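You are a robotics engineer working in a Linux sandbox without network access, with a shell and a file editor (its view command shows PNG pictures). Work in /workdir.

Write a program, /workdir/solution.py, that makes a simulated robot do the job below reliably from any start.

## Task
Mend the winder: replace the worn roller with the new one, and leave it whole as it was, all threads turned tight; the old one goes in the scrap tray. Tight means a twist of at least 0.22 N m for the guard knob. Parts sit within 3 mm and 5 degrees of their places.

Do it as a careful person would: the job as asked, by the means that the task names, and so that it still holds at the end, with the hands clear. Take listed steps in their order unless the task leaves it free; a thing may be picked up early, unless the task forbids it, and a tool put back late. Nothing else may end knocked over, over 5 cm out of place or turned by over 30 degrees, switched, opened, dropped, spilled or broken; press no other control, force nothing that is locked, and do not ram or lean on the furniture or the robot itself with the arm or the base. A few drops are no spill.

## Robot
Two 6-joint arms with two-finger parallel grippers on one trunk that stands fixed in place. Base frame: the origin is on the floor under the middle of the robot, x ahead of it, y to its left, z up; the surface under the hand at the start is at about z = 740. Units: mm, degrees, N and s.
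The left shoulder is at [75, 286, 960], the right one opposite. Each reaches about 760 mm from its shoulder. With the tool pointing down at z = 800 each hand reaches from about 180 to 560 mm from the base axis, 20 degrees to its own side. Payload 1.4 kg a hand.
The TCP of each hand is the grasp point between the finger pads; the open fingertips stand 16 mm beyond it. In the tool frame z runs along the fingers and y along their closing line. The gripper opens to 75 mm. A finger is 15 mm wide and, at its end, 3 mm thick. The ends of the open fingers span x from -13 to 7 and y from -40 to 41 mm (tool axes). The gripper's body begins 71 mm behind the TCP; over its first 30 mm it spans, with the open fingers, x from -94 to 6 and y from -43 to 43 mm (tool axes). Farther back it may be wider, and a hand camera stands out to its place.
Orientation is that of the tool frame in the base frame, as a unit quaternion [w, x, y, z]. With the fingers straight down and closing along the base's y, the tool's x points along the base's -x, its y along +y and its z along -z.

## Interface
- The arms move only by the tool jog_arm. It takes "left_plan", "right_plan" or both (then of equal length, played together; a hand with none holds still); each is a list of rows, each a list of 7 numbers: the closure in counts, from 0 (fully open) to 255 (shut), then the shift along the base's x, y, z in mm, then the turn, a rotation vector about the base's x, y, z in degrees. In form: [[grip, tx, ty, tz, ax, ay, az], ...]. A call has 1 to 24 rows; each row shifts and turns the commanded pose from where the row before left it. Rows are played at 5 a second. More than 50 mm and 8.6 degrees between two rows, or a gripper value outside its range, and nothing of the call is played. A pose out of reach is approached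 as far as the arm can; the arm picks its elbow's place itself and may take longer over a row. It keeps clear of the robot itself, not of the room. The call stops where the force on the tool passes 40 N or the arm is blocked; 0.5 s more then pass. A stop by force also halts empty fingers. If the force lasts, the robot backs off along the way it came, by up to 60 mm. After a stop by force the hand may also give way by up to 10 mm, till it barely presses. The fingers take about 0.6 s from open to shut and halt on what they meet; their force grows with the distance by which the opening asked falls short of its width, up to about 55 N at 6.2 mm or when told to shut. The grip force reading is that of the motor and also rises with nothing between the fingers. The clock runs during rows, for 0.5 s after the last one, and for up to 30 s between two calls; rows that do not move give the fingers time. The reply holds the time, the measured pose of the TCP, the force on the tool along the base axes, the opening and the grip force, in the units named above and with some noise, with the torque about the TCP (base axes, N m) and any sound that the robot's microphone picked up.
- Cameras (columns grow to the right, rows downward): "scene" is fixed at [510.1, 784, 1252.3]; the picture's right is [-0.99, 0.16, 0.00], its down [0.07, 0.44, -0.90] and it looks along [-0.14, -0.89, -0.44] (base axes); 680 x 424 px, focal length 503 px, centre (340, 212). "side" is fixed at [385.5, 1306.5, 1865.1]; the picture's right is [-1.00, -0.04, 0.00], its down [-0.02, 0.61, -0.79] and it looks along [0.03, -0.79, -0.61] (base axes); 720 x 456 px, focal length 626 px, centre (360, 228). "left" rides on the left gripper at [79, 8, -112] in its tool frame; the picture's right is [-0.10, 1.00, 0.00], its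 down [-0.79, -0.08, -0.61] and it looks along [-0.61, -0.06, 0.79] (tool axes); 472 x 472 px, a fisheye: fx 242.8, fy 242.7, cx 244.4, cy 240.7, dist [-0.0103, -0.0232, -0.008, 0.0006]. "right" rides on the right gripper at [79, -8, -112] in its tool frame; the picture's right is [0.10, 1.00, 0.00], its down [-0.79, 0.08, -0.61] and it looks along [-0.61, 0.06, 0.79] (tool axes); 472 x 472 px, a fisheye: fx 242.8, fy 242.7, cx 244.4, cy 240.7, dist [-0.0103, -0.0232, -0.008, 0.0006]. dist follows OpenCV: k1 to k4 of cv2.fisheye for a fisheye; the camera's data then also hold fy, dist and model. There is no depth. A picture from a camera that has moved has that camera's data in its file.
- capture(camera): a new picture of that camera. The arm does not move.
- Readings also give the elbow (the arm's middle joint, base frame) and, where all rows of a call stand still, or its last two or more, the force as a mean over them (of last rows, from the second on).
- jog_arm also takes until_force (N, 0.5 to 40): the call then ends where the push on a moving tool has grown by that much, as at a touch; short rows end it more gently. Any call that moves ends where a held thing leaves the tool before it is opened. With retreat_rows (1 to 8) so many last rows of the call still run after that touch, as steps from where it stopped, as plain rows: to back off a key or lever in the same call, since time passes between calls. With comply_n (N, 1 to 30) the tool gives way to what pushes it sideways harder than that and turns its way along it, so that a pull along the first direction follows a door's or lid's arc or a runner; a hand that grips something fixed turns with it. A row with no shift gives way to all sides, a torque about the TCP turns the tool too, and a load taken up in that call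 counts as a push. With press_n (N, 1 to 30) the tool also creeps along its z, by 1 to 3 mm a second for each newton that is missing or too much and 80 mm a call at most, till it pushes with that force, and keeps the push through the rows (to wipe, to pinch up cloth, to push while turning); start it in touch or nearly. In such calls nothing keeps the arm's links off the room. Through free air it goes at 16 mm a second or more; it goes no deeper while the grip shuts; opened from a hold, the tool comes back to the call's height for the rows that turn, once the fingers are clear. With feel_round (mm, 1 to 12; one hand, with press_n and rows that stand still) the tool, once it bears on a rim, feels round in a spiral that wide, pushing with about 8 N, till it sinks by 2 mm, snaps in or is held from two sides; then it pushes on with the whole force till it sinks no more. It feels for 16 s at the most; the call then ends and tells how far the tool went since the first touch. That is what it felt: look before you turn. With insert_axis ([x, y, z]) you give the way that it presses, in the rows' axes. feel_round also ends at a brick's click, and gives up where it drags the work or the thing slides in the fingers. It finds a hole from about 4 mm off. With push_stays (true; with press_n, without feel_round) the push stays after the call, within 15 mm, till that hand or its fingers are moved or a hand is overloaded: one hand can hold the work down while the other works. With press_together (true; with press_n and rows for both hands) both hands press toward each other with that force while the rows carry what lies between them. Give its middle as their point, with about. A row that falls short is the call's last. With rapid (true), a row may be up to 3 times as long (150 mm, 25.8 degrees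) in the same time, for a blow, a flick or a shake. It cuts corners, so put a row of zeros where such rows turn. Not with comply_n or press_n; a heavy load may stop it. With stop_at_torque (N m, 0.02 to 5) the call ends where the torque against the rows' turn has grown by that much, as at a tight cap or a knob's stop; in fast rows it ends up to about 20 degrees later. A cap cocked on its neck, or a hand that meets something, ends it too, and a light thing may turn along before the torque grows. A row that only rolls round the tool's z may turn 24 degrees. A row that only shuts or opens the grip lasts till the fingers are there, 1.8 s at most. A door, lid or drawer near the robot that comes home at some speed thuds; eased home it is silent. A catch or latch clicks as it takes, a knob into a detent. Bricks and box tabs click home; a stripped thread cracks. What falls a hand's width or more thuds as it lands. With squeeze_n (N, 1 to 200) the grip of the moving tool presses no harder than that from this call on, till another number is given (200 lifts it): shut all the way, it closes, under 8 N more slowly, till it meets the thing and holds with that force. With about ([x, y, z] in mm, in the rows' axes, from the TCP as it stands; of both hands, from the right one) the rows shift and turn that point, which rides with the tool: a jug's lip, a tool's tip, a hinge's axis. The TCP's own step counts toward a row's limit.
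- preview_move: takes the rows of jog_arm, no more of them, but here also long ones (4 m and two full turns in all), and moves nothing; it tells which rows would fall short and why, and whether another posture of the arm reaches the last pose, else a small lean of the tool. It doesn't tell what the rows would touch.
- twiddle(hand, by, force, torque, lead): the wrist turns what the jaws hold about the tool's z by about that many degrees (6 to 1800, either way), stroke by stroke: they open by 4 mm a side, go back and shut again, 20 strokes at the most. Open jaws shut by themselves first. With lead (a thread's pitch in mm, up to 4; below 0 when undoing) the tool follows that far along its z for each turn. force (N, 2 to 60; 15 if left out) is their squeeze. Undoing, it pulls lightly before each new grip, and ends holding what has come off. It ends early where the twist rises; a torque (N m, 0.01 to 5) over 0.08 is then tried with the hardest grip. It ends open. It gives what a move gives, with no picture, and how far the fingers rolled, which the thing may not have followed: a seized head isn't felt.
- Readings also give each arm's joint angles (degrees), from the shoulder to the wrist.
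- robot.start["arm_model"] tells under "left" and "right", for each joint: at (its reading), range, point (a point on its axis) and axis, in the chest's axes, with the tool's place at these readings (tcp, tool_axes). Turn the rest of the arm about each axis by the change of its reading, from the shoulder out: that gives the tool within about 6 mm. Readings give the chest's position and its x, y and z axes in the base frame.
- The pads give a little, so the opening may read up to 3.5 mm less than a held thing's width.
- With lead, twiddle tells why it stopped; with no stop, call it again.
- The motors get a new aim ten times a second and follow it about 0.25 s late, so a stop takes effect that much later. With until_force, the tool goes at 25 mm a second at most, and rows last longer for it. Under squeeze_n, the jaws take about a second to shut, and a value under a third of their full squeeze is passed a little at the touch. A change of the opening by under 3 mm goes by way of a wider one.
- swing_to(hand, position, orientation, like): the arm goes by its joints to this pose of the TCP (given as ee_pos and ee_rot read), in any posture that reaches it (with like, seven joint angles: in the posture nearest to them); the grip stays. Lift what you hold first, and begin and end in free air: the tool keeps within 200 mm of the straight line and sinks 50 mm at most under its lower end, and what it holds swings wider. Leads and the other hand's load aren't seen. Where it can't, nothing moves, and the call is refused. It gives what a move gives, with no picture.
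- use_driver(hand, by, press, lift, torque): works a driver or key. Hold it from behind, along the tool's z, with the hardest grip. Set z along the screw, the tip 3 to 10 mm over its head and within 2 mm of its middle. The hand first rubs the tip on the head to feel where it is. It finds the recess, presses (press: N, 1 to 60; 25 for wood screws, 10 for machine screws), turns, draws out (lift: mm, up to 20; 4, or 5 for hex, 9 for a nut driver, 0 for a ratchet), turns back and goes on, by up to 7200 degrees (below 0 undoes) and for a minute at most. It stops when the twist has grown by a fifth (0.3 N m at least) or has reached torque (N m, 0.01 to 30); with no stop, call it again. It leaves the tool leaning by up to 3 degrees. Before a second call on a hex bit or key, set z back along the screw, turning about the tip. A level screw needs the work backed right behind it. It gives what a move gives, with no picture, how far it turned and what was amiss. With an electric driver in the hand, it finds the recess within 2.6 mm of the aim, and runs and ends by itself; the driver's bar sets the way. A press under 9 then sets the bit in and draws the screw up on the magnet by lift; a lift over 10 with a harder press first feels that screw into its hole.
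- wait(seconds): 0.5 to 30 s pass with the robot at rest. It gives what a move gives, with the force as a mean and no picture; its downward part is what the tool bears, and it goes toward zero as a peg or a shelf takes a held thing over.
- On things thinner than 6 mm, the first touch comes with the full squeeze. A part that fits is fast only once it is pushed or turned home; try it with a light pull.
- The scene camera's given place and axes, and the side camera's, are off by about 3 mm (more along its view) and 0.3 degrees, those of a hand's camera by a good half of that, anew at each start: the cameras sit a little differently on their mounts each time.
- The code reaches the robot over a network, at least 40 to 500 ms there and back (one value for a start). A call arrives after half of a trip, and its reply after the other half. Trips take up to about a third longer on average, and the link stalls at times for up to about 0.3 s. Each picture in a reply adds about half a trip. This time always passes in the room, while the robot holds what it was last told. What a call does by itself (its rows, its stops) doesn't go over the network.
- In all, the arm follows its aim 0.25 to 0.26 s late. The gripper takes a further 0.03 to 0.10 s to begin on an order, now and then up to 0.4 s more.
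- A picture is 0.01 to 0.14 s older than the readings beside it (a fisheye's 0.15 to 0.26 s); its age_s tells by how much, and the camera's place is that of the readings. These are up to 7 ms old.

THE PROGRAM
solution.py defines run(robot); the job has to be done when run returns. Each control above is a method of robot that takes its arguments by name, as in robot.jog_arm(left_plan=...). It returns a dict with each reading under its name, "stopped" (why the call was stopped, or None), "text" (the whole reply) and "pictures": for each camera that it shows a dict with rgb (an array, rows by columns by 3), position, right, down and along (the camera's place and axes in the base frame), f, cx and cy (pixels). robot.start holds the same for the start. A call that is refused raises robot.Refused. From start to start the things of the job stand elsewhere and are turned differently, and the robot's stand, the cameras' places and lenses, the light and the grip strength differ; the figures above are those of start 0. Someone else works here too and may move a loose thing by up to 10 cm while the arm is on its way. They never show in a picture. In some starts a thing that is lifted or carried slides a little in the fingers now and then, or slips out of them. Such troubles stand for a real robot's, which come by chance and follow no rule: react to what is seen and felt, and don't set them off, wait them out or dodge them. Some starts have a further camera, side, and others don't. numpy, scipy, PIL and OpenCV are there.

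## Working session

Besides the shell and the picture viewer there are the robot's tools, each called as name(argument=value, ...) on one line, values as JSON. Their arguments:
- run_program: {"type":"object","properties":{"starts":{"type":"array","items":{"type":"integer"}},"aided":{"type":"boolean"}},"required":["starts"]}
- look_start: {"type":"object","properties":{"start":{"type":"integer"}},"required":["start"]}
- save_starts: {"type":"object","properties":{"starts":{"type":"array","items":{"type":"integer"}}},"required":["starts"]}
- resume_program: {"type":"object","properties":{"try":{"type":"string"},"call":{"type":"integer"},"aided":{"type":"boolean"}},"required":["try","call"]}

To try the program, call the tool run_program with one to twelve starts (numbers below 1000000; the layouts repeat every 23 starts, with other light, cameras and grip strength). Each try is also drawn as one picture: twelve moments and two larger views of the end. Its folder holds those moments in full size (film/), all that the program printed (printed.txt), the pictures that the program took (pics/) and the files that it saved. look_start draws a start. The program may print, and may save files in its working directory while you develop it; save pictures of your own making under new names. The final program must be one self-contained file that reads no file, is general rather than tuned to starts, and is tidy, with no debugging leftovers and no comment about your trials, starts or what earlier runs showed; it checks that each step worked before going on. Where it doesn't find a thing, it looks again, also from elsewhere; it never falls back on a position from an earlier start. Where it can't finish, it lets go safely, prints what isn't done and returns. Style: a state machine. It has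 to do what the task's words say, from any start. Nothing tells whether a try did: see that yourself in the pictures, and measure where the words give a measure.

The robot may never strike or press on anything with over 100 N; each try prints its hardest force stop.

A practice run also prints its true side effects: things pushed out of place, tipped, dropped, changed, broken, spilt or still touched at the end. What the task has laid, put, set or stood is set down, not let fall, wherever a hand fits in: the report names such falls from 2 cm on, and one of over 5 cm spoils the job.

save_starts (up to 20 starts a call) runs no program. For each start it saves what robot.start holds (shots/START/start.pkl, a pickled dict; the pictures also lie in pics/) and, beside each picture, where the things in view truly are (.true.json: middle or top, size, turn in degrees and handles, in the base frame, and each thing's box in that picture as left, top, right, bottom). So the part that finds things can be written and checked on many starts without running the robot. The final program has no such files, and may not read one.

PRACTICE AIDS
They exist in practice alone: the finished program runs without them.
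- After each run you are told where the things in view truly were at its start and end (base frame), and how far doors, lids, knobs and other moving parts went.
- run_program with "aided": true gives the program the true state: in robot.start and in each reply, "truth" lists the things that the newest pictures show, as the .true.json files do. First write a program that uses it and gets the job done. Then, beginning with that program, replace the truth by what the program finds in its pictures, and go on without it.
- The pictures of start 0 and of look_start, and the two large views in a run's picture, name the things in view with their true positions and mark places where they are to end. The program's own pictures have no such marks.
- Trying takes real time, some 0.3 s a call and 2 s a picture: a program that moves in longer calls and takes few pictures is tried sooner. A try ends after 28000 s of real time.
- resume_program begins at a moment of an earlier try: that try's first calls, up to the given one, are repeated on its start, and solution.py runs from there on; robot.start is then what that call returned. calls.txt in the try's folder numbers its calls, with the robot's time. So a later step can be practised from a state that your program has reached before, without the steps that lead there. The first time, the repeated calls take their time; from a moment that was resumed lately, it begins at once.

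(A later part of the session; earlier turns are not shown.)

```bash
cd /workdir && wc -l src/*.py tmp/dev.py && cat src/a_head.py src/b_view.py
```

```text
  111 src/a_head.py
  155 src/b_view.py
  194 src/c_winder.py
  285 src/d_arm.py
  258 src/e_bench.py
  244 src/f_job.py
   69 tmp/dev.py
 1316 total
"""Mend the coil winder: swap the worn feed roller for the new one.

All places are in the winder's frame: the origin lies on the table midway between the two
roller pins, x points away from the robot, y towards the wire spool, z up. Units: mm, degrees.
"""
import copy

import cv2
import numpy as np
from scipy.spatial.transform import Rotation

UP = np.array([0.0, 0.0, 1.0])
TABLE_HEIGHT = 740.0

# The winder's dimensions: boxes are (low corner, high corner).
PLATE_BOX = ((-70, -210, 0), (70, 190, 4))
BLOCK_BOX = ((-60, -100, 4), (60, 100, 40))
FITTINGS = (
    ((29, -166, 4), (56, -124, 71)),     # the mandrel's post
    ((-67, -150, 50), (30, -140, 60)),   # the mandrel
    ((-10, -65, 40), (10, -45, 93)),     # the knob's post and stud
    ((-27, -5, 40), (-18, 5, 87)),       # the roller's pin
    ((0, -22, 40), (45, 22, 87)),        # the idler with its collar
    ((-7, 48, 40), (7, 86, 63)),         # the wire guide
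    ((-29, 105, 4), (29, 187, 88)),      # the spool
)
WORK_AREA = ((-230, -620, 0), (190, 450, 100))
PIN_TOP, STUD_TOP = 87.0, 93.0
THREAD_PITCH = 1.25


class Trouble(Exception):
    """A step that cannot be finished."""


# ---------------------------------------------------------------- geometry

def vec(*values):
    return np.array(values, float)


def norm(v):
    return float(np.linalg.norm(v))


def turn(rotvec):
    """The rotation matrix of a rotation vector in degrees."""
    return Rotation.from_rotvec(np.radians(rotvec)).as_matrix()


def rotvec(matrix):
    return Rotation.from_matrix(matrix).as_rotvec(degrees=True)


def nearest_rotation(matrix):
    u, _, v = np.linalg.svd(matrix)
    return u @ v


class Pose:
    """A rigid placement: position p and axes R."""

    def __init__(self, p, R=None):
        self.p = np.array(p, float)
        self.R = np.eye(3) if R is None else R

    def __mul__(self, other):
        return Pose(self.at(other.p), self.R @ other.R)

    def at(self, points):
        return np.asarray(points, float) @ self.R.T + self.p

    def inverse(self):
        return Pose(-self.R.T @ self.p, self.R.T)

    def shifted(self, shift):
        return Pose(self.p + shift, self.R)

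    def nudged(self, step):
        """Shifted by step[:3] and turned about its own origin by step[3:]."""
        return Pose(self.p + step[:3], turn(step[3:6]) @ self.R)

    def to(self, other):
        """The step that nudges this pose onto the other."""
        return np.r_[other.p - self.p, rotvec(other.R @ self.R.T)]


def pointing_down(position, yaw=0.0, lean=0.0):
    """The tool with its fingers down, turned by yaw, its tips swung away from its camera by lean."""
    return Pose(position, turn([0, 0, yaw]) @ turn([0, -lean, 0]) @ np.diag([-1.0, 1.0, -1.0]))


def standing(position, yaw=0.0):
    return Pose(position, turn([0, 0, yaw]))


def tilt_of(pose):
    return float(np.degrees(np.arccos(np.clip(pose.R[2, 2], -1, 1))))


def yaw_of(pose):
    return float(np.degrees(np.arctan2(-pose.R[0, 1], pose.R[1, 1])))


def clearance(points, boxes):
    """The least distance from any of the points to any of the boxes; below 0 inside one."""
    boxes = np.array(boxes, float)
    beyond = np.maximum(boxes[:, 0] - points[:, None], points[:, None] - boxes[:, 1])
    return float((np.linalg.norm(np.maximum(beyond, 0), axis=2) + np.minimum(beyond.max(axis=2), 0)).min())


# ---------------------------------------------------------------- pictures

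class View:
    """One picture with its camera. `told` is the camera's pose as read, `pose` the best estimate."""

    def __init__(self, picture):
        axes = np.array([picture["right"], picture["down"], picture["along"]], float).T
        self.told = self.pose = Pose(picture["position"], nearest_rotation(axes))
        self.focal = vec(picture["f"], picture.get("fy", picture["f"]))
        self.centre = vec(picture["cx"], picture["cy"])
        self.dist = np.array(picture["dist"], float) if "dist" in picture else None
        self.rgb = np.array(picture["rgb"], np.float32, order="C")
        self.gain = self._balance()

    def _balance(self):
        """Channel gains that bring the beige table, which fills much of a picture, to one colour."""
        pixels = self.rgb[::3, ::3].reshape(-1, 3)
        r, g, b = pixels.T
        total = r + g + b + 1e-3
        beige = (total > 180) & (r < 245) & (abs(r - g) < 0.07 * total)
        beige &= (g - b > 0.035 * total) & (g - b < 0.17 * total)
        if beige.sum() < 200:
            return np.ones(3, np.float32)
        return (vec(160, 150, 118) / np.median(pixels[beige], axis=0)).astype(np.float32)

    def placed(self, pose):
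        view = copy.copy(self)
        view.pose = pose
        return view

    def black_out(self, points):
        """Hide whatever lies within the outline of these points."""
        hull = cv2.convexHull(self.pixels(points).round().astype(np.int32))
        cv2.fillConvexPoly(self.rgb, hull, (0, 0, 0))
        cv2.polylines(self.rgb, [hull], True, (0, 0, 0), 5)

    def _stretch(self, angle):
        a2, k = angle * angle, self.dist
        return 1 + a2 * (k[0] + a2 * (k[1] + a2 * (k[2] + a2 * k[3])))

    def pixels(self, points):
        c = (np.asarray(points, float) - self.pose.p) @ self.pose.R
        if self.dist is None:
            return self.centre + self.focal * c[..., :2] / np.maximum(c[..., 2:], 1e-3)
        radius = np.linalg.norm(c[..., :2], axis=-1, keepdims=True) + 1e-9
        angle = np.minimum(np.arctan2(radius, c[..., 2:]), 1.35)
        return self.centre + self.focal * c[..., :2] * angle * self._stretch(angle) / radius

    def rays(self, pixels):
        xy = (np.asarray(pixels, float) - self.centre) / self.focal
        radius = np.linalg.norm(xy, axis=-1, keepdims=True) + 1e-9
        angle = np.arctan(radius)
        if self.dist is not None:
            for _ in range(8):
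                angle = np.minimum(radius / self._stretch(angle), 1.35)
        return np.concatenate([np.sin(angle) * xy / radius, np.cos(angle)], axis=-1) @ self.pose.R.T

    def on_level(self, pixels, z):
        rays = self.rays(pixels)
        return self.pose.p + rays * (z - self.pose.p[2]) / np.minimum(rays[..., 2:], -1e-3)

    def colours(self, pixels):
        """Balanced colours at a 2-D array of pixels; black outside the picture."""
        return cv2.remap(self.rgb, pixels.astype(np.float32), None, cv2.INTER_LINEAR) * self.gain

    def plan(self, xs, ys, z):
        """The colours of the level z seen from above, rows along x and columns along y."""
        x, y = np.meshgrid(xs, ys, indexing="ij")
        return self.colours(self.pixels(np.stack([x, y, np.full(x.shape, float(z))], axis=-1)))


def shares(colours):
    total = colours.sum(axis=-1) + 1e-3
    return colours[..., 0] / total, colours[..., 1] / total, colours[..., 2] / total, total / 3


def is_green(colours):
    r, g, b, light = shares(colours)
    return (g - r > 0.09) & (g > b - 0.01) & (light > 12)


def is_yellow(colours):
    r, g, b, light = shares(colours)
    return (b < 0.17) & (g > 0.60 * r) & (g < r) & (light > 25)


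def is_orange(colours):
    r, g, b, light = shares(colours)
    return (b < 0.16) & (g > 0.30 * r) & (g <= 0.60 * r) & (g - b > 0.09) & (light > 25)


def is_red(colours):
    r, g, b, light = shares(colours)
    return (g < 0.48 * r) & (g - b <= 0.09) & (light > 15)


def is_brown(colours):
    r, g, b, light = shares(colours)
    return (light > 15) & (light < 85) & (r - g > 0.035) & (g > 0.6 * r) & (g - b < 0.085)


def is_pale(colours):
    r, g, b, light = shares(colours)
    return (light > 90) & (abs(g - r) < 0.035) & (g - b < 0.052)


def is_seen(colours):
    return colours.sum(axis=-1) > 30


def is_table(colours):
    r, g, b, light = shares(colours)
    return (light > 68) & (abs(g - r) < 0.06) & (g - b < 0.15)


def find_edges(view, outline, inside, outside, reach):
    """Look across a projected outline for the step from an `inside` to an `outside` colour.

    The outline holds points, their tangents and their outward directions. Returns the points that
    have such a step within `reach` pixels, the steps' pixels, and the outline's normals there.
    """
    points, tangent, away = outline
    here = view.pixels(points)
    along = view.pixels(points + 0.5 * tangent) - here
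    normal = along[:, ::-1] * (1, -1) / (np.linalg.norm(along, axis=1, keepdims=True) + 1e-9)
    normal *= np.where(((view.pixels(points + 0.5 * away) - here) * normal).sum(axis=1) < 0, -1, 1)[:, None]
    half, pitch = 10, 0.25
    offsets = np.arange(-reach - half * pitch, reach + half * pitch + 0.01, pitch)
    profile = view.colours(here[:, None] + normal[:, None] * offsets[:, None])
    before, after = profile[:, :-2 * half], profile[:, 2 * half:]
    contrast = after - before
    contrast /= np.linalg.norm(contrast, axis=-1, keepdims=True) + 1e-3
    slope = ((profile[:, half + 2:-half + 2] - profile[:, half - 2:-half - 2]) * contrast).sum(axis=-1)
    slope *= inside(before) & outside(after)
    best, rows = slope.argmax(axis=1), np.arange(len(points))
    window = profile[rows[:, None], best[:, None] + np.arange(2 * half + 1)]
    level = (window * contrast[rows, best][:, None]).sum(axis=-1)
    rise = np.clip(np.diff(level, axis=1)[:, half - 6:half + 6], 0, None) ** 2
    middle = (rise * np.arange(-5.5, 6)).sum(axis=1) / (rise.sum(axis=1) + 1e-6)
    found = offsets[best + half] + middle * pitch
    good = slope[rows, best] > 6
    return points[good], (here + normal * found[:, None])[good], normal[good]


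def hidden(eye, points, boxes, margin=0.0):
    """Which points have one of the boxes between them and the eye."""
    sight = eye - points + 1e-9
    blocked = np.zeros(len(points), bool)
    for low, high in boxes:
        t0, t1 = (vec(*low) - margin - points) / sight, (vec(*high) + margin - points) / sight
        enter, leave = np.minimum(t0, t1).max(axis=1), np.maximum(t0, t1).min(axis=1)
        blocked |= (enter < leave) & (leave > 0) & (enter < 1)
    return blocked
```

```bash
cd /workdir && cat src/c_winder.py
```

```text
def fit_edges(misfit_at, reaches, doubt, rough=0.35):
    """Find the step that lays a model's outline on a picture's edges.

    `misfit_at(step, reach)` looks for edges about the model moved by the step and returns a function
    that gives their distances in pixels for any step. `doubt` is the step's covariance beforehand.
    Returns the step, its covariance, and the number of edge points that agree with it.
    """
    size, prior = len(doubt), np.linalg.inv(doubt)
    step = np.zeros(size)
    for reach in reaches:
        misfit = misfit_at(step, reach)
        residual = misfit(step)
        if len(residual) < 8:
            return np.zeros(size), doubt, 0
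        jacobian = np.stack([misfit(step + 0.01 * e) - residual for e in np.eye(size)], axis=1) / 0.01
        scale = max(rough, reach / 5)
        for _ in range(5):
            weight = 1 / (1 + (residual / scale) ** 2) / (2 * scale) ** 2
            information = jacobian.T @ (weight[:, None] * jacobian) + prior
            step = step - np.linalg.solve(information, jacobian.T @ (weight * residual) + prior @ step)
            residual = misfit(step)
    return step, np.linalg.inv(information), int((abs(residual) < 2 * rough).sum())


def distances(view, points, pixels, normals):
    return ((view.pixels(points) - pixels) * normals).sum(axis=1)


# ---------------------------------------------------------------- shapes

class Wall:
    """An upright wall round a convex solid or a hole: points on its rim, and the ways that it faces."""

    def __init__(self, rim, away, foot, top):
        self.rim, self.away, self.foot, self.top = rim, away, foot, top

    @classmethod
    def round(cls, radius, foot, top, centre=(0, 0), hole=False):
        angles = np.linspace(0, 2 * np.pi, int(24 + 2 * radius), endpoint=False)
        spokes = np.c_[np.cos(angles), np.sin(angles), 0 * angles]
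        return cls(vec(*centre, 0) + radius * spokes, -spokes if hole else spokes, foot, top)

    @classmethod
    def box(cls, low, high, spacing=3.0):
        corners = vec([low[0], low[1], 0], [high[0], low[1], 0], [high[0], high[1], 0], [low[0], high[1], 0])
        rim, away = [], []
        for a, b in zip(corners, np.roll(corners, -1, axis=0)):
            along = (b - a) / norm(b - a)
            steps = np.arange(3, norm(b - a) - 2.9, spacing)
            rim.append(a + np.outer(steps, along))
            away.append(np.tile(np.cross(along, UP), (len(steps), 1)))
        return cls(np.vstack(rim), np.vstack(away), low[2], high[2])

    def outline(self, eye):
        """The wall's silhouette from the eye: points, their tangents and their outward directions."""
        facing = ((eye - self.rim) * self.away).sum(axis=1) > 0
        upper, lower = facing != (eye[2] > self.top), facing != (eye[2] < self.foot)
        away = np.vstack([self.away[upper], self.away[lower]])
        points = np.vstack([self.rim[upper] + self.top * UP, self.rim[lower] + self.foot * UP])
        return points, np.cross(UP, away), away

    def points(self):
        return np.vstack([self.rim + self.foot * UP, self.rim + self.top * UP])


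class Part:
    """A loose thing. The origin of its frame lies under the place where it is gripped, level with its foot."""

    def __init__(self, name, colour, walls, seat=None, width=0.0, grip_height=0.0, is_round=True, rough=0.4):
        self.name, self.colour, self.walls = name, colour, walls
        self.seat = None if seat is None else Pose(seat)
        self.width, self.grip_height = width, grip_height
        self.is_round, self.rough = is_round, rough
        self.points = np.vstack([walls[0].points(), np.zeros(3), grip_height * UP])
        self.middle = walls[0].points().mean(axis=0)

    def outline(self, eye):
        return [np.vstack(column) for column in zip(*(wall.outline(eye) for wall in self.walls))]

    def box(self, place):
        points = place.at(self.points)
        return points.min(axis=0), points.max(axis=0)

    def grasp(self, place, lean):
        """The tool's pose for gripping the part where it stands."""
        return place * pointing_down([0, 0, self.grip_height], lean=lean)


PLATE = Wall.box(*PLATE_BOX)
ROLLER_WALLS = [Wall.round(22, 0, 24), Wall.round(11, 24, 24, hole=True)]
GUARD_WALLS = [Wall.box((-38, -78, 0), (38, 22, 4))] + [
    Wall.round(5.5, 0, 4, centre, hole=True) for centre in ((-22.5, -6), (22.5, -6), (0, -61))]

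KNOB = Part("guard knob", is_red, [Wall.round(16.3, 14, 26)], (0, -55, 85), 32.6, 21, rough=0.9)
GUARD = Part("guard", is_yellow, GUARD_WALLS, (0, 6, 81), 35.5, 23, is_round=False)
COLLAR = Part("collar", is_pale, [Wall.round(10, 0, 14)], (-22.5, 0, 67), 18.7, 19.5)
WORN_ROLLER = Part("worn roller", is_brown, ROLLER_WALLS[:1], (-22.5, 0, 43), 43.2, 21, rough=0.7)
NEW_ROLLER = Part("new roller", is_orange, ROLLER_WALLS, (-22.5, 0, 43), 43.2, 21)
TRAY = Part("scrap tray", is_red, [Wall.box((-75, -55, 0), (75, 55, 28), 5.0)], is_round=False, rough=0.7)
TRAY_FLOOR = 4.0


# ---------------------------------------------------------------- finding things

def spot_winder(view):
    """The winder's rough pose in the base frame, from its green plate; None if it is not in view."""
    pitch = 5.0
    xs, ys = np.arange(0, 900, pitch), np.arange(-750, 750, pitch)
    colours = view.placed(view.told).plan(xs, ys, TABLE_HEIGHT + 15)
    evidence = (1.0 * is_green(colours) + 0.5 * is_yellow(colours) - 0.7 * is_table(colours)).astype(np.float32)
    grid = np.stack(np.meshgrid(*[np.arange(-250, 251, pitch)] * 2, indexing="ij"), axis=-1)
    best = (0.25, None)
    for yaw in range(-60, 61, 3):
        local = grid @ turn([0, 0, yaw])[:2, :2]
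        beyond = np.maximum(PLATE_BOX[0][:2] - local, local - PLATE_BOX[1][:2]).max(axis=-1)
        shape = ((beyond < 0) - 0.6 * ((beyond > 0) & (beyond < 30))).astype(np.float32)
        score = cv2.filter2D(evidence, -1, shape / (beyond < 0).sum(), borderType=cv2.BORDER_CONSTANT)
        i, j = np.unravel_index(score.argmax(), score.shape)
        if score[i, j] > best[0]:
            best = (score[i, j], standing([xs[i], ys[j], TABLE_HEIGHT], yaw))
    return best[1]


def plate_edges(view, reach):
    outline = PLATE.outline(view.pose.p)
    in_sight = ~hidden(view.pose.p, outline[0], (BLOCK_BOX,) + FITTINGS, 1.5)
    return find_edges(view, [column[in_sight] for column in outline], is_green, is_table, reach)


def fit_part(view, part, place, spread, reaches=(8, 4, 2, 2)):
    """Move a part's place, by about `spread` at most, onto its outline in a picture.

    Returns the better place, and the share of the outline in view that agrees with it.
    """
    def seen_from(step):
        return view.placed(place.nudged(step).inverse() * view.pose)

    def misfit_at(step, reach):
        local = seen_from(step)
        edges = find_edges(local, part.outline(local.pose.p), part.colour,
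                           lambda colours: is_seen(colours) & ~part.colour(colours), reach)
        return lambda trial: distances(seen_from(trial), *edges)

    step, _, agreeing = fit_edges(misfit_at, reaches, np.diag(np.square(spread) + 1e-4), part.rough)
    local = seen_from(step)
    in_view = is_seen(local.colours(local.pixels(part.outline(local.pose.p)[0])[None]))
    return place.nudged(step), agreeing / max(in_view.sum(), 0.5 * in_view.size)


def fit_standing(view, part, place):
    return fit_part(view, part, place, vec(10, 10, 0, 0, 0, 0 if part.is_round else 10))


def ground_under(point):
    """The height of the table, the plate or the block under a point."""
    return max([0.0] + [high[2] for low, high in (PLATE_BOX, BLOCK_BOX)
                        if low[0] < point[0] < high[0] and low[1] < point[1] < high[1]])


def patches(view, part):
    """The pixels of each patch of the part's colour."""
    mask = cv2.morphologyEx(part.colour(view.rgb * view.gain).astype(np.uint8), cv2.MORPH_OPEN, np.ones((2, 2)))
    contours, _ = cv2.findContours(mask, cv2.RETR_EXTERNAL, cv2.CHAIN_APPROX_NONE)
    return [contour[:, 0].astype(float) for contour in contours if cv2.contourArea(contour) > 40]


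def guess_places(view, part):
    """The places at which the part would make one of the picture's patches of its colour."""
    size = np.sort(np.ptp(part.points[:, :2], axis=0))
    for pixels in patches(view, part):
        for level in (BLOCK_BOX[1][2], PLATE_BOX[1][2], 0.0):
            points = view.on_level(pixels, level + part.middle[2])
            centre, sides, angle = cv2.minAreaRect(points[:, :2].astype(np.float32))
            if ground_under(centre) >= level:
                break
        middle = vec(*centre, level + part.middle[2])
        sized = (np.sort(sides) > 0.6 * size).all() and (np.sort(sides) < 1.2 * size + 45).all()
        if not sized or clearance(middle[None], [WORK_AREA]) > 0 or hidden(view.pose.p, middle[None], FITTINGS)[0]:
            continue
        for yaw in [0] if part.is_round else angle + np.arange(0, 360, 90):
            yield standing(middle, yaw) * Pose(-part.middle)


def spot_part(view, part, expected=None):
    """Where the part stands in this picture, or None."""
    if expected is not None:
        place, share = fit_standing(view, part, expected)
        if share > 0.6:
            return place
    fits = [fit_standing(view, part, place) for place in guess_places(view, part)]
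    place, share = max(fits, key=lambda fit: fit[1], default=(None, 0))
    return place if share > 0.45 else None
```

```bash
cd /workdir && cat src/d_arm.py
```

```text
# ---------------------------------------------------------------- the arms

JOINTS = [0, 1, 3, 4, 5, 6]
EASY_POSTURE = vec(20, 35, 80, 55, 90, 0)
FULL_OPENING = 75.0
LOCAL_DOUBT = vec(1.3, 1.3, 1.3, 0.35, 0.35, 0.2)


def grid_points(xs, ys, zs):
    return np.stack(np.meshgrid(xs, ys, zs), axis=-1).reshape(-1, 3).astype(float)


def finger_points(opening, side):
    """Points on one wedge-shaped finger, in the tool frame."""
    back, out, depth = grid_points(np.linspace(0, 1, 6), (0, 1), np.arange(0, 73, 9)).T
    thickness = np.interp(depth, (0, 36, 72), (3, 13, 34)) * (1 - 0.5 * back)
    return np.c_[5 - back * (18 + 1.1 * depth), side * (opening / 2 + out * thickness), 16 - depth]


def palm_points(opening):
    return grid_points(np.linspace(-94, 4, 6), np.linspace(-1, 1, 7) * (opening / 2 + 30), (-58, -85))


def hand_points(opening):
    wrist = grid_points((-80, -45, -10), (-35, 0, 35), (-115, -150, -190))
    stalk = grid_points((10, 25, 40), (-12, 12), (-106,))
    camera = grid_points((62, 79, 96), (-24, 0, 24), (-96, -128))
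    return np.vstack([finger_points(opening, -1), finger_points(opening, 1), palm_points(opening), wrist, stalk, camera])


def eased(count):
    """Fractions of a way that start and end slowly."""
    even = np.arange(1, count + 1) / count
    return 0.2 * even + 0.8 * even ** 2 * (3 - 2 * even)


class Chain:
    """The kinematics of one arm, in the base frame."""

    def __init__(self, model, chest):
        self.zero = np.array(model["at"], float)[JOINTS]
        self.limits = np.array(model["range"], float)[JOINTS]
        self.points = np.array(model["point"], float)[JOINTS] + chest
        axes = np.array(model["axis"], float)[JOINTS]
        self.axes = axes / np.linalg.norm(axes, axis=1, keepdims=True)
        self.tool = Pose(model["tcp"] + chest, nearest_rotation(np.array(model["tool_axes"], float).T))

    def forward(self, q):
        """The tool's pose at the joint angles q, and its Jacobian per degree."""
        link, axes, points = Pose(np.zeros(3)), [], []
        for R, axis, point in zip(turn(self.axes * (q - self.zero)[:, None]), self.axes, self.points):
            axes.append(link.R @ axis)
            points.append(link.at(point))
            link = link * Pose(point - R @ point, R)
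        tool = link * self.tool
        return tool, np.vstack([np.radians(np.cross(axes, tool.p - np.array(points))).T, np.array(axes).T])

    def pose(self, q):
        return self.forward(q)[0]

    def solve(self, pose, q):
        """The joint angles near q that give this pose, or None."""
        for _ in range(25):
            tool, jacobian = self.forward(q)
            error = tool.to(pose)
            if abs(error).max() < 0.005:
                return q
            step = np.linalg.solve(jacobian.T @ jacobian + 1e-3 * np.eye(6), jacobian.T @ error)
            q = q + step * min(1.0, 25 / abs(step).max())
        return None

    def margin(self, q):
        return float(np.minimum(q - self.limits[:, 0], self.limits[:, 1] - q).min())


class Arm:
    """One arm: where it truly is in the winder's frame, and moves that allow for its joints' friction."""

    def __init__(self, robot, hand):
        start = robot.start
        self.robot, self.hand = robot, hand
        self.chain = Chain(start["arm_model"][hand], np.array(start["chest position"], float))
        self.mount = Pose(start[hand + "_ee_pos"], self.chain.tool.R).inverse() * View(start["pictures"][hand]).told
        self.lag, self.sag = vec(0.65, 1.6, 1.05, 0.8, 0.9, 0.9), np.zeros(6)
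        self.grip = 0
        self.part = self.held = None
        self._take(start)
        self.aim = self.last_seen = self.chain.pose(self.q)
        self.refer_to(Pose(TABLE_HEIGHT * UP))

    def _take(self, reply):
        hand = self.hand
        self.reply = reply
        self.q = np.array(reply[hand + "_joint angles"], float)[JOINTS]
        tool, jacobian = self.chain.forward(self.q)
        reach = jacobian[:3]
        self.q += reach.T @ np.linalg.solve(reach @ reach.T + 4 * np.eye(3), reply[hand + "_ee_pos"] - tool.p)
        self.gap = reply[hand + "_finger_gap"]
        self.twist = reply[hand + "_moment"][2]
        return reply

    # -- readings and truth

    def refer_to(self, winder):
        """Take the winder to stand about here in the base frame, and forget what pictures have shown."""
        self.winder = winder
        self.errors = np.zeros(16)
        self.doubt = np.diag(np.r_[1, 1, 1, 4, 2, 2, 40, 40, 8, 4, LOCAL_DOUBT] ** 2)

    def base(self, errors=None):
        """The arm's base frame as seen from the winder."""
        errors = self.errors if errors is None else errors
        return standing(errors[6:9], errors[9]) * self.winder.inverse()

    def _true_pose(self, q, errors):
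        """Errors: the joints' offsets (6), the base's shift and turn (4), and a local rest (6)."""
        return (self.base(errors) * self.chain.pose(q + errors[:6])).nudged(errors[10:])

    def pose_at(self, q):
        return self._true_pose(q, self.errors)

    @property
    def pose(self):
        return self.pose_at(self.q)

    def joints_for(self, pose, near=EASY_POSTURE):
        """The joint readings at which the tool truly is at this pose, or None."""
        target = self.base().inverse() * pose.nudged(-self.errors[10:])
        q = self.chain.solve(target, near + self.errors[:6])
        return None if q is None else q - self.errors[:6]

    def margin_at(self, pose):
        """How many degrees the joints have to spare at this pose; below 0 out of reach."""
        q = self.joints_for(pose)
        return -90.0 if q is None else self.chain.margin(q) - 8

    def capture(self):
        """A new picture, with the hand itself blacked out."""
        view = View(self.robot.capture(camera=self.hand)["pictures"][self.hand])
        view.pose = self.mount
        for side in (-1, 1):
            finger = finger_points(self.gap, side)
            view.black_out(finger[finger[:, 2] > -21])
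            view.black_out(finger[finger[:, 2] < -19])
        view.black_out(np.vstack([palm_points(self.gap), grid_points((-10,), (-45, 45), (-200,))]))
        return view

    def locate(self, view):
        """Correct the readings by the plate's edges in a new picture. Returns how many edge points agree."""
        here = self.chain.pose(self.q)
        moved = self.last_seen.to(here)
        kept = 0.95 * np.exp(-norm(moved[:3]) / 200 - norm(moved[3:]) / 90)
        fading = np.r_[np.ones(10), np.full(6, kept)]
        self.last_seen = here
        self.errors = self.errors * fading
        self.doubt = self.doubt * np.outer(fading, fading)
        self.doubt[10:, 10:] += np.diag(LOCAL_DOUBT ** 2 * (1 - kept ** 2))
        pose = self.pose
        effect = np.stack([pose.to(self._true_pose(self.q, self.errors + 0.01 * e)) for e in np.eye(16)], axis=1) / 0.01
        before = effect @ self.doubt @ effect.T

        def misfit_at(step, reach):
            edges = plate_edges(view.placed(pose.nudged(step) * self.mount), reach)
            return lambda trial: distances(view.placed(pose.nudged(trial) * self.mount), *edges)

        reaches = (22, 14, 8, 4, 2, 2) if np.trace(before[:3, :3]) > 40 else (8, 4, 2, 2)
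        step, after, agreeing = fit_edges(misfit_at, reaches, before)
        if agreeing >= 40:
            gain = self.doubt @ effect.T @ np.linalg.inv(before)
            self.errors = self.errors + gain @ step
            self.errors[10:] += self.pose.to(pose.nudged(step))
            self.doubt = self.doubt - gain @ (before - after) @ gain.T
        view.pose = self.pose * self.mount
        return agreeing

    def look(self):
        view = self.capture()
        self.locate(view)
        return view

    # -- moves

    def play(self, path, **options):
        """Command a list of joint angles, one a row. Returns why the arm stopped early, or None."""
        poses = [self.chain.pose(q + self.sag) for q in path]
        longest = 3 if options.get("rapid") else 1
        while poses:
            rows = []
            while poses and len(rows) < 24:
                step = self.aim.to(poses[0])
                size = max(norm(step[:3]) / 48, norm(step[3:]) / 8.4) / longest
                if size > 1:
                    step /= np.ceil(size)
                else:
                    poses.pop(0)
                rows.append([self.grip, *step])
                self.aim = self.aim.nudged(step)
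            reply = self._take(self.robot.jog_arm(**{self.hand + "_plan": rows}, **options))
            if reply["stopped"]:
                self.rest()
                return reply["stopped"]
        return None

    def rest(self):
        """Aim at where the arm is, after a call that has left the aim unknown."""
        reply = self.reply
        position, orientation = reply[self.hand + "_ee_pos"], reply[self.hand + "_ee_rot"]
        self._take(self.robot.swing_to(hand=self.hand, position=position, orientation=orientation,
                                       like=reply[self.hand + "_joint angles"]))
        self.aim = Pose(position, Rotation.from_quat(np.roll(orientation, -1)).as_matrix())

    def follow(self, path, relax=True, **options):
        """Run through the joint angles, leading each joint by its friction."""
        path = np.array([self.q] + list(path))
        leads = self.lag * np.clip(np.diff(path, axis=0) / 0.06, -1, 1)
        rows = [path[0] + 0.8 * leads[0], *(path[1:] + leads), path[-1] + leads[-1]]
        return self.play(rows + [path[-1]] * relax, **options)

    def through(self, poses, **options):
        path = [self.q]
        for pose in poses:
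            path.append(self.joints_for(pose, path[-1]))
            if path[-1] is None or self.chain.margin(path[-1]) < 3:
                raise Trouble(f"the {self.hand} arm cannot reach {poses[-1].p.round()}")
        return self.follow(path[1:], **options)

    def line(self, pose, speed=60.0, **options):
        """Go straight to the pose."""
        start = self.pose
        step = start.to(pose)
        count = int(np.ceil(1.4 * max(norm(step[:3]) * 5 / speed, norm(step[3:]) / 7.5))) + 1
        return self.through([start.nudged(step * part) for part in eased(count)], **options)

    def swing(self, q):
        """Go through free air to these joint angles, and learn from how far short the joints stop."""
        before, step = self.q, self.pose.to(self.pose_at(q))
        count = int(np.ceil(1.4 * max(norm(step[:3]) / 30, abs(q - before).max() / 7.5))) + 1
        stopped = self.follow([before + (q - before) * part for part in eased(count)])
        if stopped:
            raise Trouble(f"the {self.hand} arm was stopped on its way: {stopped}")
        self._learn(q, np.sign(q - before) * (abs(q - before) > 2))

    def _learn(self, wanted, ways):
        miss = np.clip(wanted - self.q, -0.6, 0.6) * abs(ways)
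        self.lag = np.clip(self.lag + 0.25 * miss * ways, 0.3, 3.5)
        self.sag = np.clip(self.sag + 0.2 * miss, -2.5, 2.5)

    def trim(self, pose, within=0.7, height=2.0, lean=1.2, tries=10):
        """Close in on a pose near by with as few joints as will do. Returns whether it got there."""
        weight = 1 / vec(within, within, height, lean, lean, lean)
        for remaining in range(tries, -1, -1):
            error = self.pose.to(pose)
            there = norm(error[:2]) < within and abs(error[2]) < height and norm(error[3:]) < lean
            if there or not remaining:
                return there
            jacobian, axes = self.chain.forward(self.q)[1], self.base().R
            effects = weight[:, None] * np.vstack([axes @ jacobian[:3], axes @ jacobian[3:]])
            best = (np.inf, None)
            for choice in range(1, 64):
                used = np.array([choice >> j & 1 for j in range(6)], bool)
                step = np.zeros(6)
                step[used] = np.linalg.lstsq(effects[:, used], weight * error, rcond=None)[0]
                scatter = np.sum((effects * 0.2 * self.lag * used) ** 2)
                cost = np.sum((weight * error - effects @ step) ** 2) + scatter
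                if cost < best[0]:
                    best = (cost, step)
            self._nudge(best[1])

    def _nudge(self, step):
        start, goal, lead = self.q, self.q + step, self.lag * np.sign(step)
        self.play([start + 0.7 * lead, start + lead + 0.5 * step, goal + lead, goal + lead, goal])
        self._learn(goal, np.sign(step))

    def _work_fingers(self, grip, **options):
        self.grip = grip
        self._take(self.robot.jog_arm(**{self.hand + "_plan": [[grip, 0, 0, 0, 0, 0, 0]] * 2}, **options))

    def open(self, opening):
        self.part = self.held = None
        self._work_fingers(int(np.clip(round(255 * (1 - opening / FULL_OPENING)), 0, 255)))

    def shut(self, squeeze):
        self._work_fingers(255, squeeze_n=squeeze)
```

```bash
cd /workdir && cat src/e_bench.py
```

```text
# ---------------------------------------------------------------- handling parts

HOVER = 45.0
SQUEEZE = 30.0
LEANS = range(0, 41, 5)
TABLE_BOX = ((-1000, -1000, -50), (1000, 1000, 0))
STRIP_X = -130.0                                   # the middle of the free table before the winder
LOOKOUTS = ((-110, -60, 0), (-90, -300, 0), (40, -90, 80), (30, -340, 50), (-90, 110, 20))   # x, y, yaw
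LOOKOUT_HEIGHT = 175.0
SLIDE = vec(3, 0.5, 3, 0.3, 5, 0.3)                # how a part can shift between the pads, in the tool's axes


def within_reach(arm, pose):
    """The pose with the fingers swung outwards as far as the arm needs to get there."""
    outwards = pose.p - arm.base().at(arm.chain.points[0])
    axis = np.cross(outwards, UP) / norm(outwards[:2])
    for angle in range(0, 50, 4):
        leaning = Pose(pose.p, turn(axis * angle) @ pose.R)
        if arm.margin_at(leaning) >= 0:
            return leaning
    raise Trouble(f"the {arm.hand} arm cannot reach {pose.p.round()}")


def opening_for(part):
    return part.width + 17


class Bench:
    """Both arms and where the loose parts are: finding, picking up, carrying and setting down."""

    def __init__(self, robot):
        self.right, self.left = Arm(robot, "right"), Arm(robot, "left")
        self.places = {part: part.seat for part in (KNOB, GUARD, COLLAR, WORN_ROLLER)}

    def is_seated(self, part):
        return part in self.places and self.places[part] is part.seat

    def obstacles(self, *left_out):
        loose = [part.box(place) for part, place in self.places.items() if part not in left_out]
        return [TABLE_BOX, PLATE_BOX, BLOCK_BOX, *FITTINGS, *loose]

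    # -- getting about

    def travel(self, arm, goal):
        """Go to the goal, as low as is clear of everything on the way."""
        start, boxes = arm.pose, self.obstacles()
        shape = hand_points(arm.gap)
        if arm.part:
            shape = np.vstack([shape, arm.held.at(arm.part.points)])
        for height in np.arange(min(start.p[2], goal.p[2]), 300, 15):
            ends = [pose.shifted(UP * max(0, height - pose.p[2])) for pose in (start, goal)]
            first = arm.q if height <= start.p[2] else arm.joints_for(within_reach(arm, ends[0]))
            second = arm.joints_for(within_reach(arm, ends[1]))
            way = first + np.outer(np.linspace(0, 1, 16), second - first)
            if all(clearance(arm.pose_at(q).at(shape), boxes) > 12 for q in way):
                break
        if height > start.p[2]:
            arm.swing(first)
        arm.swing(second)
        if height > goal.p[2]:
            arm.swing(arm.joints_for(within_reach(arm, goal)))

    def go_to_lookout(self, arm, lookout):
        x, y, yaw = lookout
        side = 1 if arm is self.right else -1
        self.travel(arm, pointing_down([x, side * y, LOOKOUT_HEIGHT], side * yaw, 10))

    # -- looking

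    def see(self, part, view):
        """Note where the part is, if this picture shows it."""
        place = spot_part(view, part, self.places.get(part))
        if place is not None:
            self.places[part] = place
        return place is not None

    def find(self, arm, part):
        if self.see(part, arm.look()):
            return
        for lookout in LOOKOUTS:
            try:
                self.go_to_lookout(arm, lookout)
            except Trouble:
                continue
            if self.see(part, arm.look()):
                return
        self.places.pop(part, None)
        raise Trouble(f"the {part.name} is nowhere to be seen")

    def check_hold(self, arm):
        """Make sure that the part is still held, and see whether it has slid. Returns the picture."""
        part = arm.part
        if abs(arm.gap - part.width) > 4:
            arm.part = None
            raise Trouble(f"the {part.name} has slipped out of the fingers")
        view = arm.look()
        held, share = fit_part(view.placed(arm.mount), part, arm.held, SLIDE)
        slid = arm.held.to(held)
        print("   hold", part.name, round(share, 2), slid)
        if share > 0.5 and (norm(slid[:3]) > 2.5 or norm(slid[3:]) > 4):
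            arm.held = held
        return view

    # -- choosing

    def best_grasp(self, arm, part, place, leans, any_yaw=True):
        """The part's place, turned to the side from which it is best gripped, and the tool's lean."""
        side = 1 if arm is self.right else -1
        yaws = side * np.arange(-75, 121, 15) if any_yaw else [yaw_of(place)]
        shape = hand_points(opening_for(part))
        boxes = [box for box in self.obstacles(part, TRAY) if box[1][2] > place.p[2] + 5]
        best = (np.inf, None, None)
        for cost, yaw, lean in sorted((0.15 * abs(lean) + 0.03 * abs(yaw), yaw, lean) for yaw in yaws for lean in leans):
            if cost > best[0]:
                break
            grasp = part.grasp(standing(place.p, yaw), lean)
            hand = grasp.at(shape)
            room = np.inf if place is part.seat else clearance(hand, boxes)
            margin = min(arm.margin_at(grasp), arm.margin_at(grasp.shifted(HOVER * UP))) if room > 0 else -1
            behind = (hand[:, 0] - 0.45 * hand[:, 2]).max()   # how far the hand stands out towards the leaflet
            cost += max(0, 6 - margin) + max(0, 15 - room) + 0.3 * max(0, behind - 85)
            if margin >= 0 and cost < best[0]:
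                best = (cost, standing(place.p, yaw), lean)
        if best[1] is None:
            raise Trouble(f"the {arm.hand} hand cannot get at {place.p.round()} for the {part.name}")
        return best[1:]

    def free_spot(self, view, part, wish):
        """A bare place for the part on the table before the winder, near y = wish."""
        others = [other.box(place) for other, place in self.places.items() if other is not part]
        best = (np.inf, None)
        for y in np.arange(-380, 200, 10):
            place = Pose([STRIP_X, y, 0])
            low, high = part.box(place)
            colours = view.plan(np.arange(low[0] - 8, high[0] + 8, 3), np.arange(low[1] - 15, high[1] + 15, 3), 0)
            cluttered = np.mean(is_seen(colours) & ~is_table(colours))
            room = clearance(place.at(part.points) * (1, 1, 0), others)
            cost = abs(y - wish) + 3 * max(0, 65 - room) + 1000 * cluttered
            if room > 25 and cost < best[0]:
                best = (cost, place)
        if best[1] is None:
            raise Trouble(f"there is no room for the {part.name}")
        return best[1]

    # -- picking up and setting down

    def hover_over(self, arm, part, leans):
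        """Bring the open hand over the part, wherever that is by then. Returns how to grip it."""
        seated = self.is_seated(part)
        arm.open(opening_for(part))
        if part not in self.places:
            self.find(arm, part)
        for _ in range(4):
            place, lean = self.best_grasp(arm, part, self.places[part], leans, part.is_round and not seated)
            self.travel(arm, part.grasp(place, lean).shifted(HOVER * UP))
            if seated:
                arm.look()
            else:
                self.find(arm, part)
            if norm(arm.pose.p - HOVER * UP - part.grasp(self.places[part], lean).p) < 15:
                return yaw_of(place), lean
        raise Trouble(f"the {part.name} does not stay where it was seen")

    def pick_up(self, arm, part, leans=LEANS):
        yaw, lean = self.hover_over(arm, part, leans)
        seated = self.is_seated(part)

        def place():
            return standing(self.places[part].p, yaw) if part.is_round else self.places[part]

        arm.line(part.grasp(place(), lean))
        view = arm.look()
        if not seated and not self.see(part, view):
            raise Trouble(f"the {part.name} is not between the fingers")
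        arm.trim(part.grasp(place(), lean), within=1.5, lean=1.5, tries=5)
        arm.shut(SQUEEZE)
        stood = place()
        del self.places[part]
        if abs(arm.gap - part.width) > 3:
            raise Trouble(f"the fingers have missed the {part.name}")
        measured, share = fit_standing(arm.look(), part, stood)
        print("   grasp", part.name, round(share, 2), stood.to(measured), "lean", lean, "yaw", yaw, "gap", arm.gap)
        arm.part, arm.held = part, arm.pose.inverse() * (measured if share > 0.5 else stood)
        clear = STUD_TOP + 15 - stood.p[2] if seated else 30
        arm.line(arm.pose.shifted(clear * UP), speed=40)
        self.check_hold(arm)

    def tool_for(self, arm, place):
        """The tool's pose that has the held part at this place."""
        return place * arm.held.inverse()

    def set_down(self, arm, place):
        part = arm.part
        lean = np.degrees(np.arctan2(-arm.held.R[0, 2], -arm.held.R[2, 2]))
        place, _ = self.best_grasp(arm, part, place, [-lean], part.is_round)
        self.travel(arm, self.tool_for(arm, place).shifted(35 * UP))
        self.check_hold(arm)
        arm.line(self.tool_for(arm, place).shifted(7 * UP))
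        self.lower(arm, place)
        self.release(arm)

    def lower(self, arm, place):
        """Ease the held part down to the level of this place."""
        for _ in range(3):
            above = (arm.pose * arm.held).p[2] - place.p[2]
            if above < 1:
                return
            arm.line(arm.pose.shifted(-(above + 0.5) * UP), speed=15)
        if (arm.pose * arm.held).p[2] - place.p[2] > 4:
            raise Trouble(f"the {arm.part.name} does not go all the way down")

    def release(self, arm):
        part, place = arm.part, arm.pose * arm.held
        level = TRAY_FLOOR if TRAY in self.places and clearance(place.p[None] + 10 * UP, [TRAY.box(self.places[TRAY])]) < 0 else ground_under(place.p)
        self.places[part] = standing([*place.p[:2], level], yaw_of(place))
        arm.open(opening_for(part))
        arm.line(within_reach(arm, arm.pose.shifted(HOVER * UP)))

    def lay_aside(self, arm, wish):
        """Set the held part down on the table before the winder."""
        self.set_down(arm, self.free_spot(self.check_hold(arm), arm.part, wish))

    def leans_for_seat(self, part):
        """The leans with which the right hand can bring a part down onto its pins."""
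        places = (part.seat, Pose([*part.seat.p[:2], STUD_TOP + 20]))
        margins = {lean: min(self.right.margin_at(part.grasp(place, lean)) for place in places) for lean in LEANS}
        return [lean for lean in LEANS if margins[lean] >= min(3, max(margins.values()))]

    def thread_on(self, part, entry):
        """Lower the held part over its pins, whose tops are at the height `entry`, and leave it seated."""
        arm = self.right

        def at(height, offset=(0, 0)):
            return self.tool_for(arm, Pose([*(part.seat.p[:2] + offset), height]))

        def height():
            return (arm.pose * arm.held).p[2]

        self.travel(arm, at(entry + 18))
        for offset in ((0, 0), (0, 0), (1.5, 0), (-1.5, 0), (0, 1.5), (0, -1.5), (3, 0), (-3, 0)):
            self.check_hold(arm)
            arm.line(at(entry + 4, offset), speed=30)
            arm.look()
            ok = arm.trim(at(entry + 3, offset), height=1.5)
            print("   over", ok, (arm.pose * arm.held).p)
            arm.line(at(max(entry - 12, part.seat.p[2]), offset), speed=15)
            print("   in", (arm.pose * arm.held).p, arm.reply["right_ft_force"])
            if height() < max(entry - 7, part.seat.p[2] + 3):
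                arm.line(at(part.seat.p[2]), speed=25)
                print("   down", (arm.pose * arm.held).p, arm.reply["right_ft_force"])
                self.lower(arm, part.seat)
                self.release(arm)
                self.places[part] = part.seat
                return
            arm.line(at(entry + 10), speed=30)
        raise Trouble(f"the {part.name} does not go over its pin")
```

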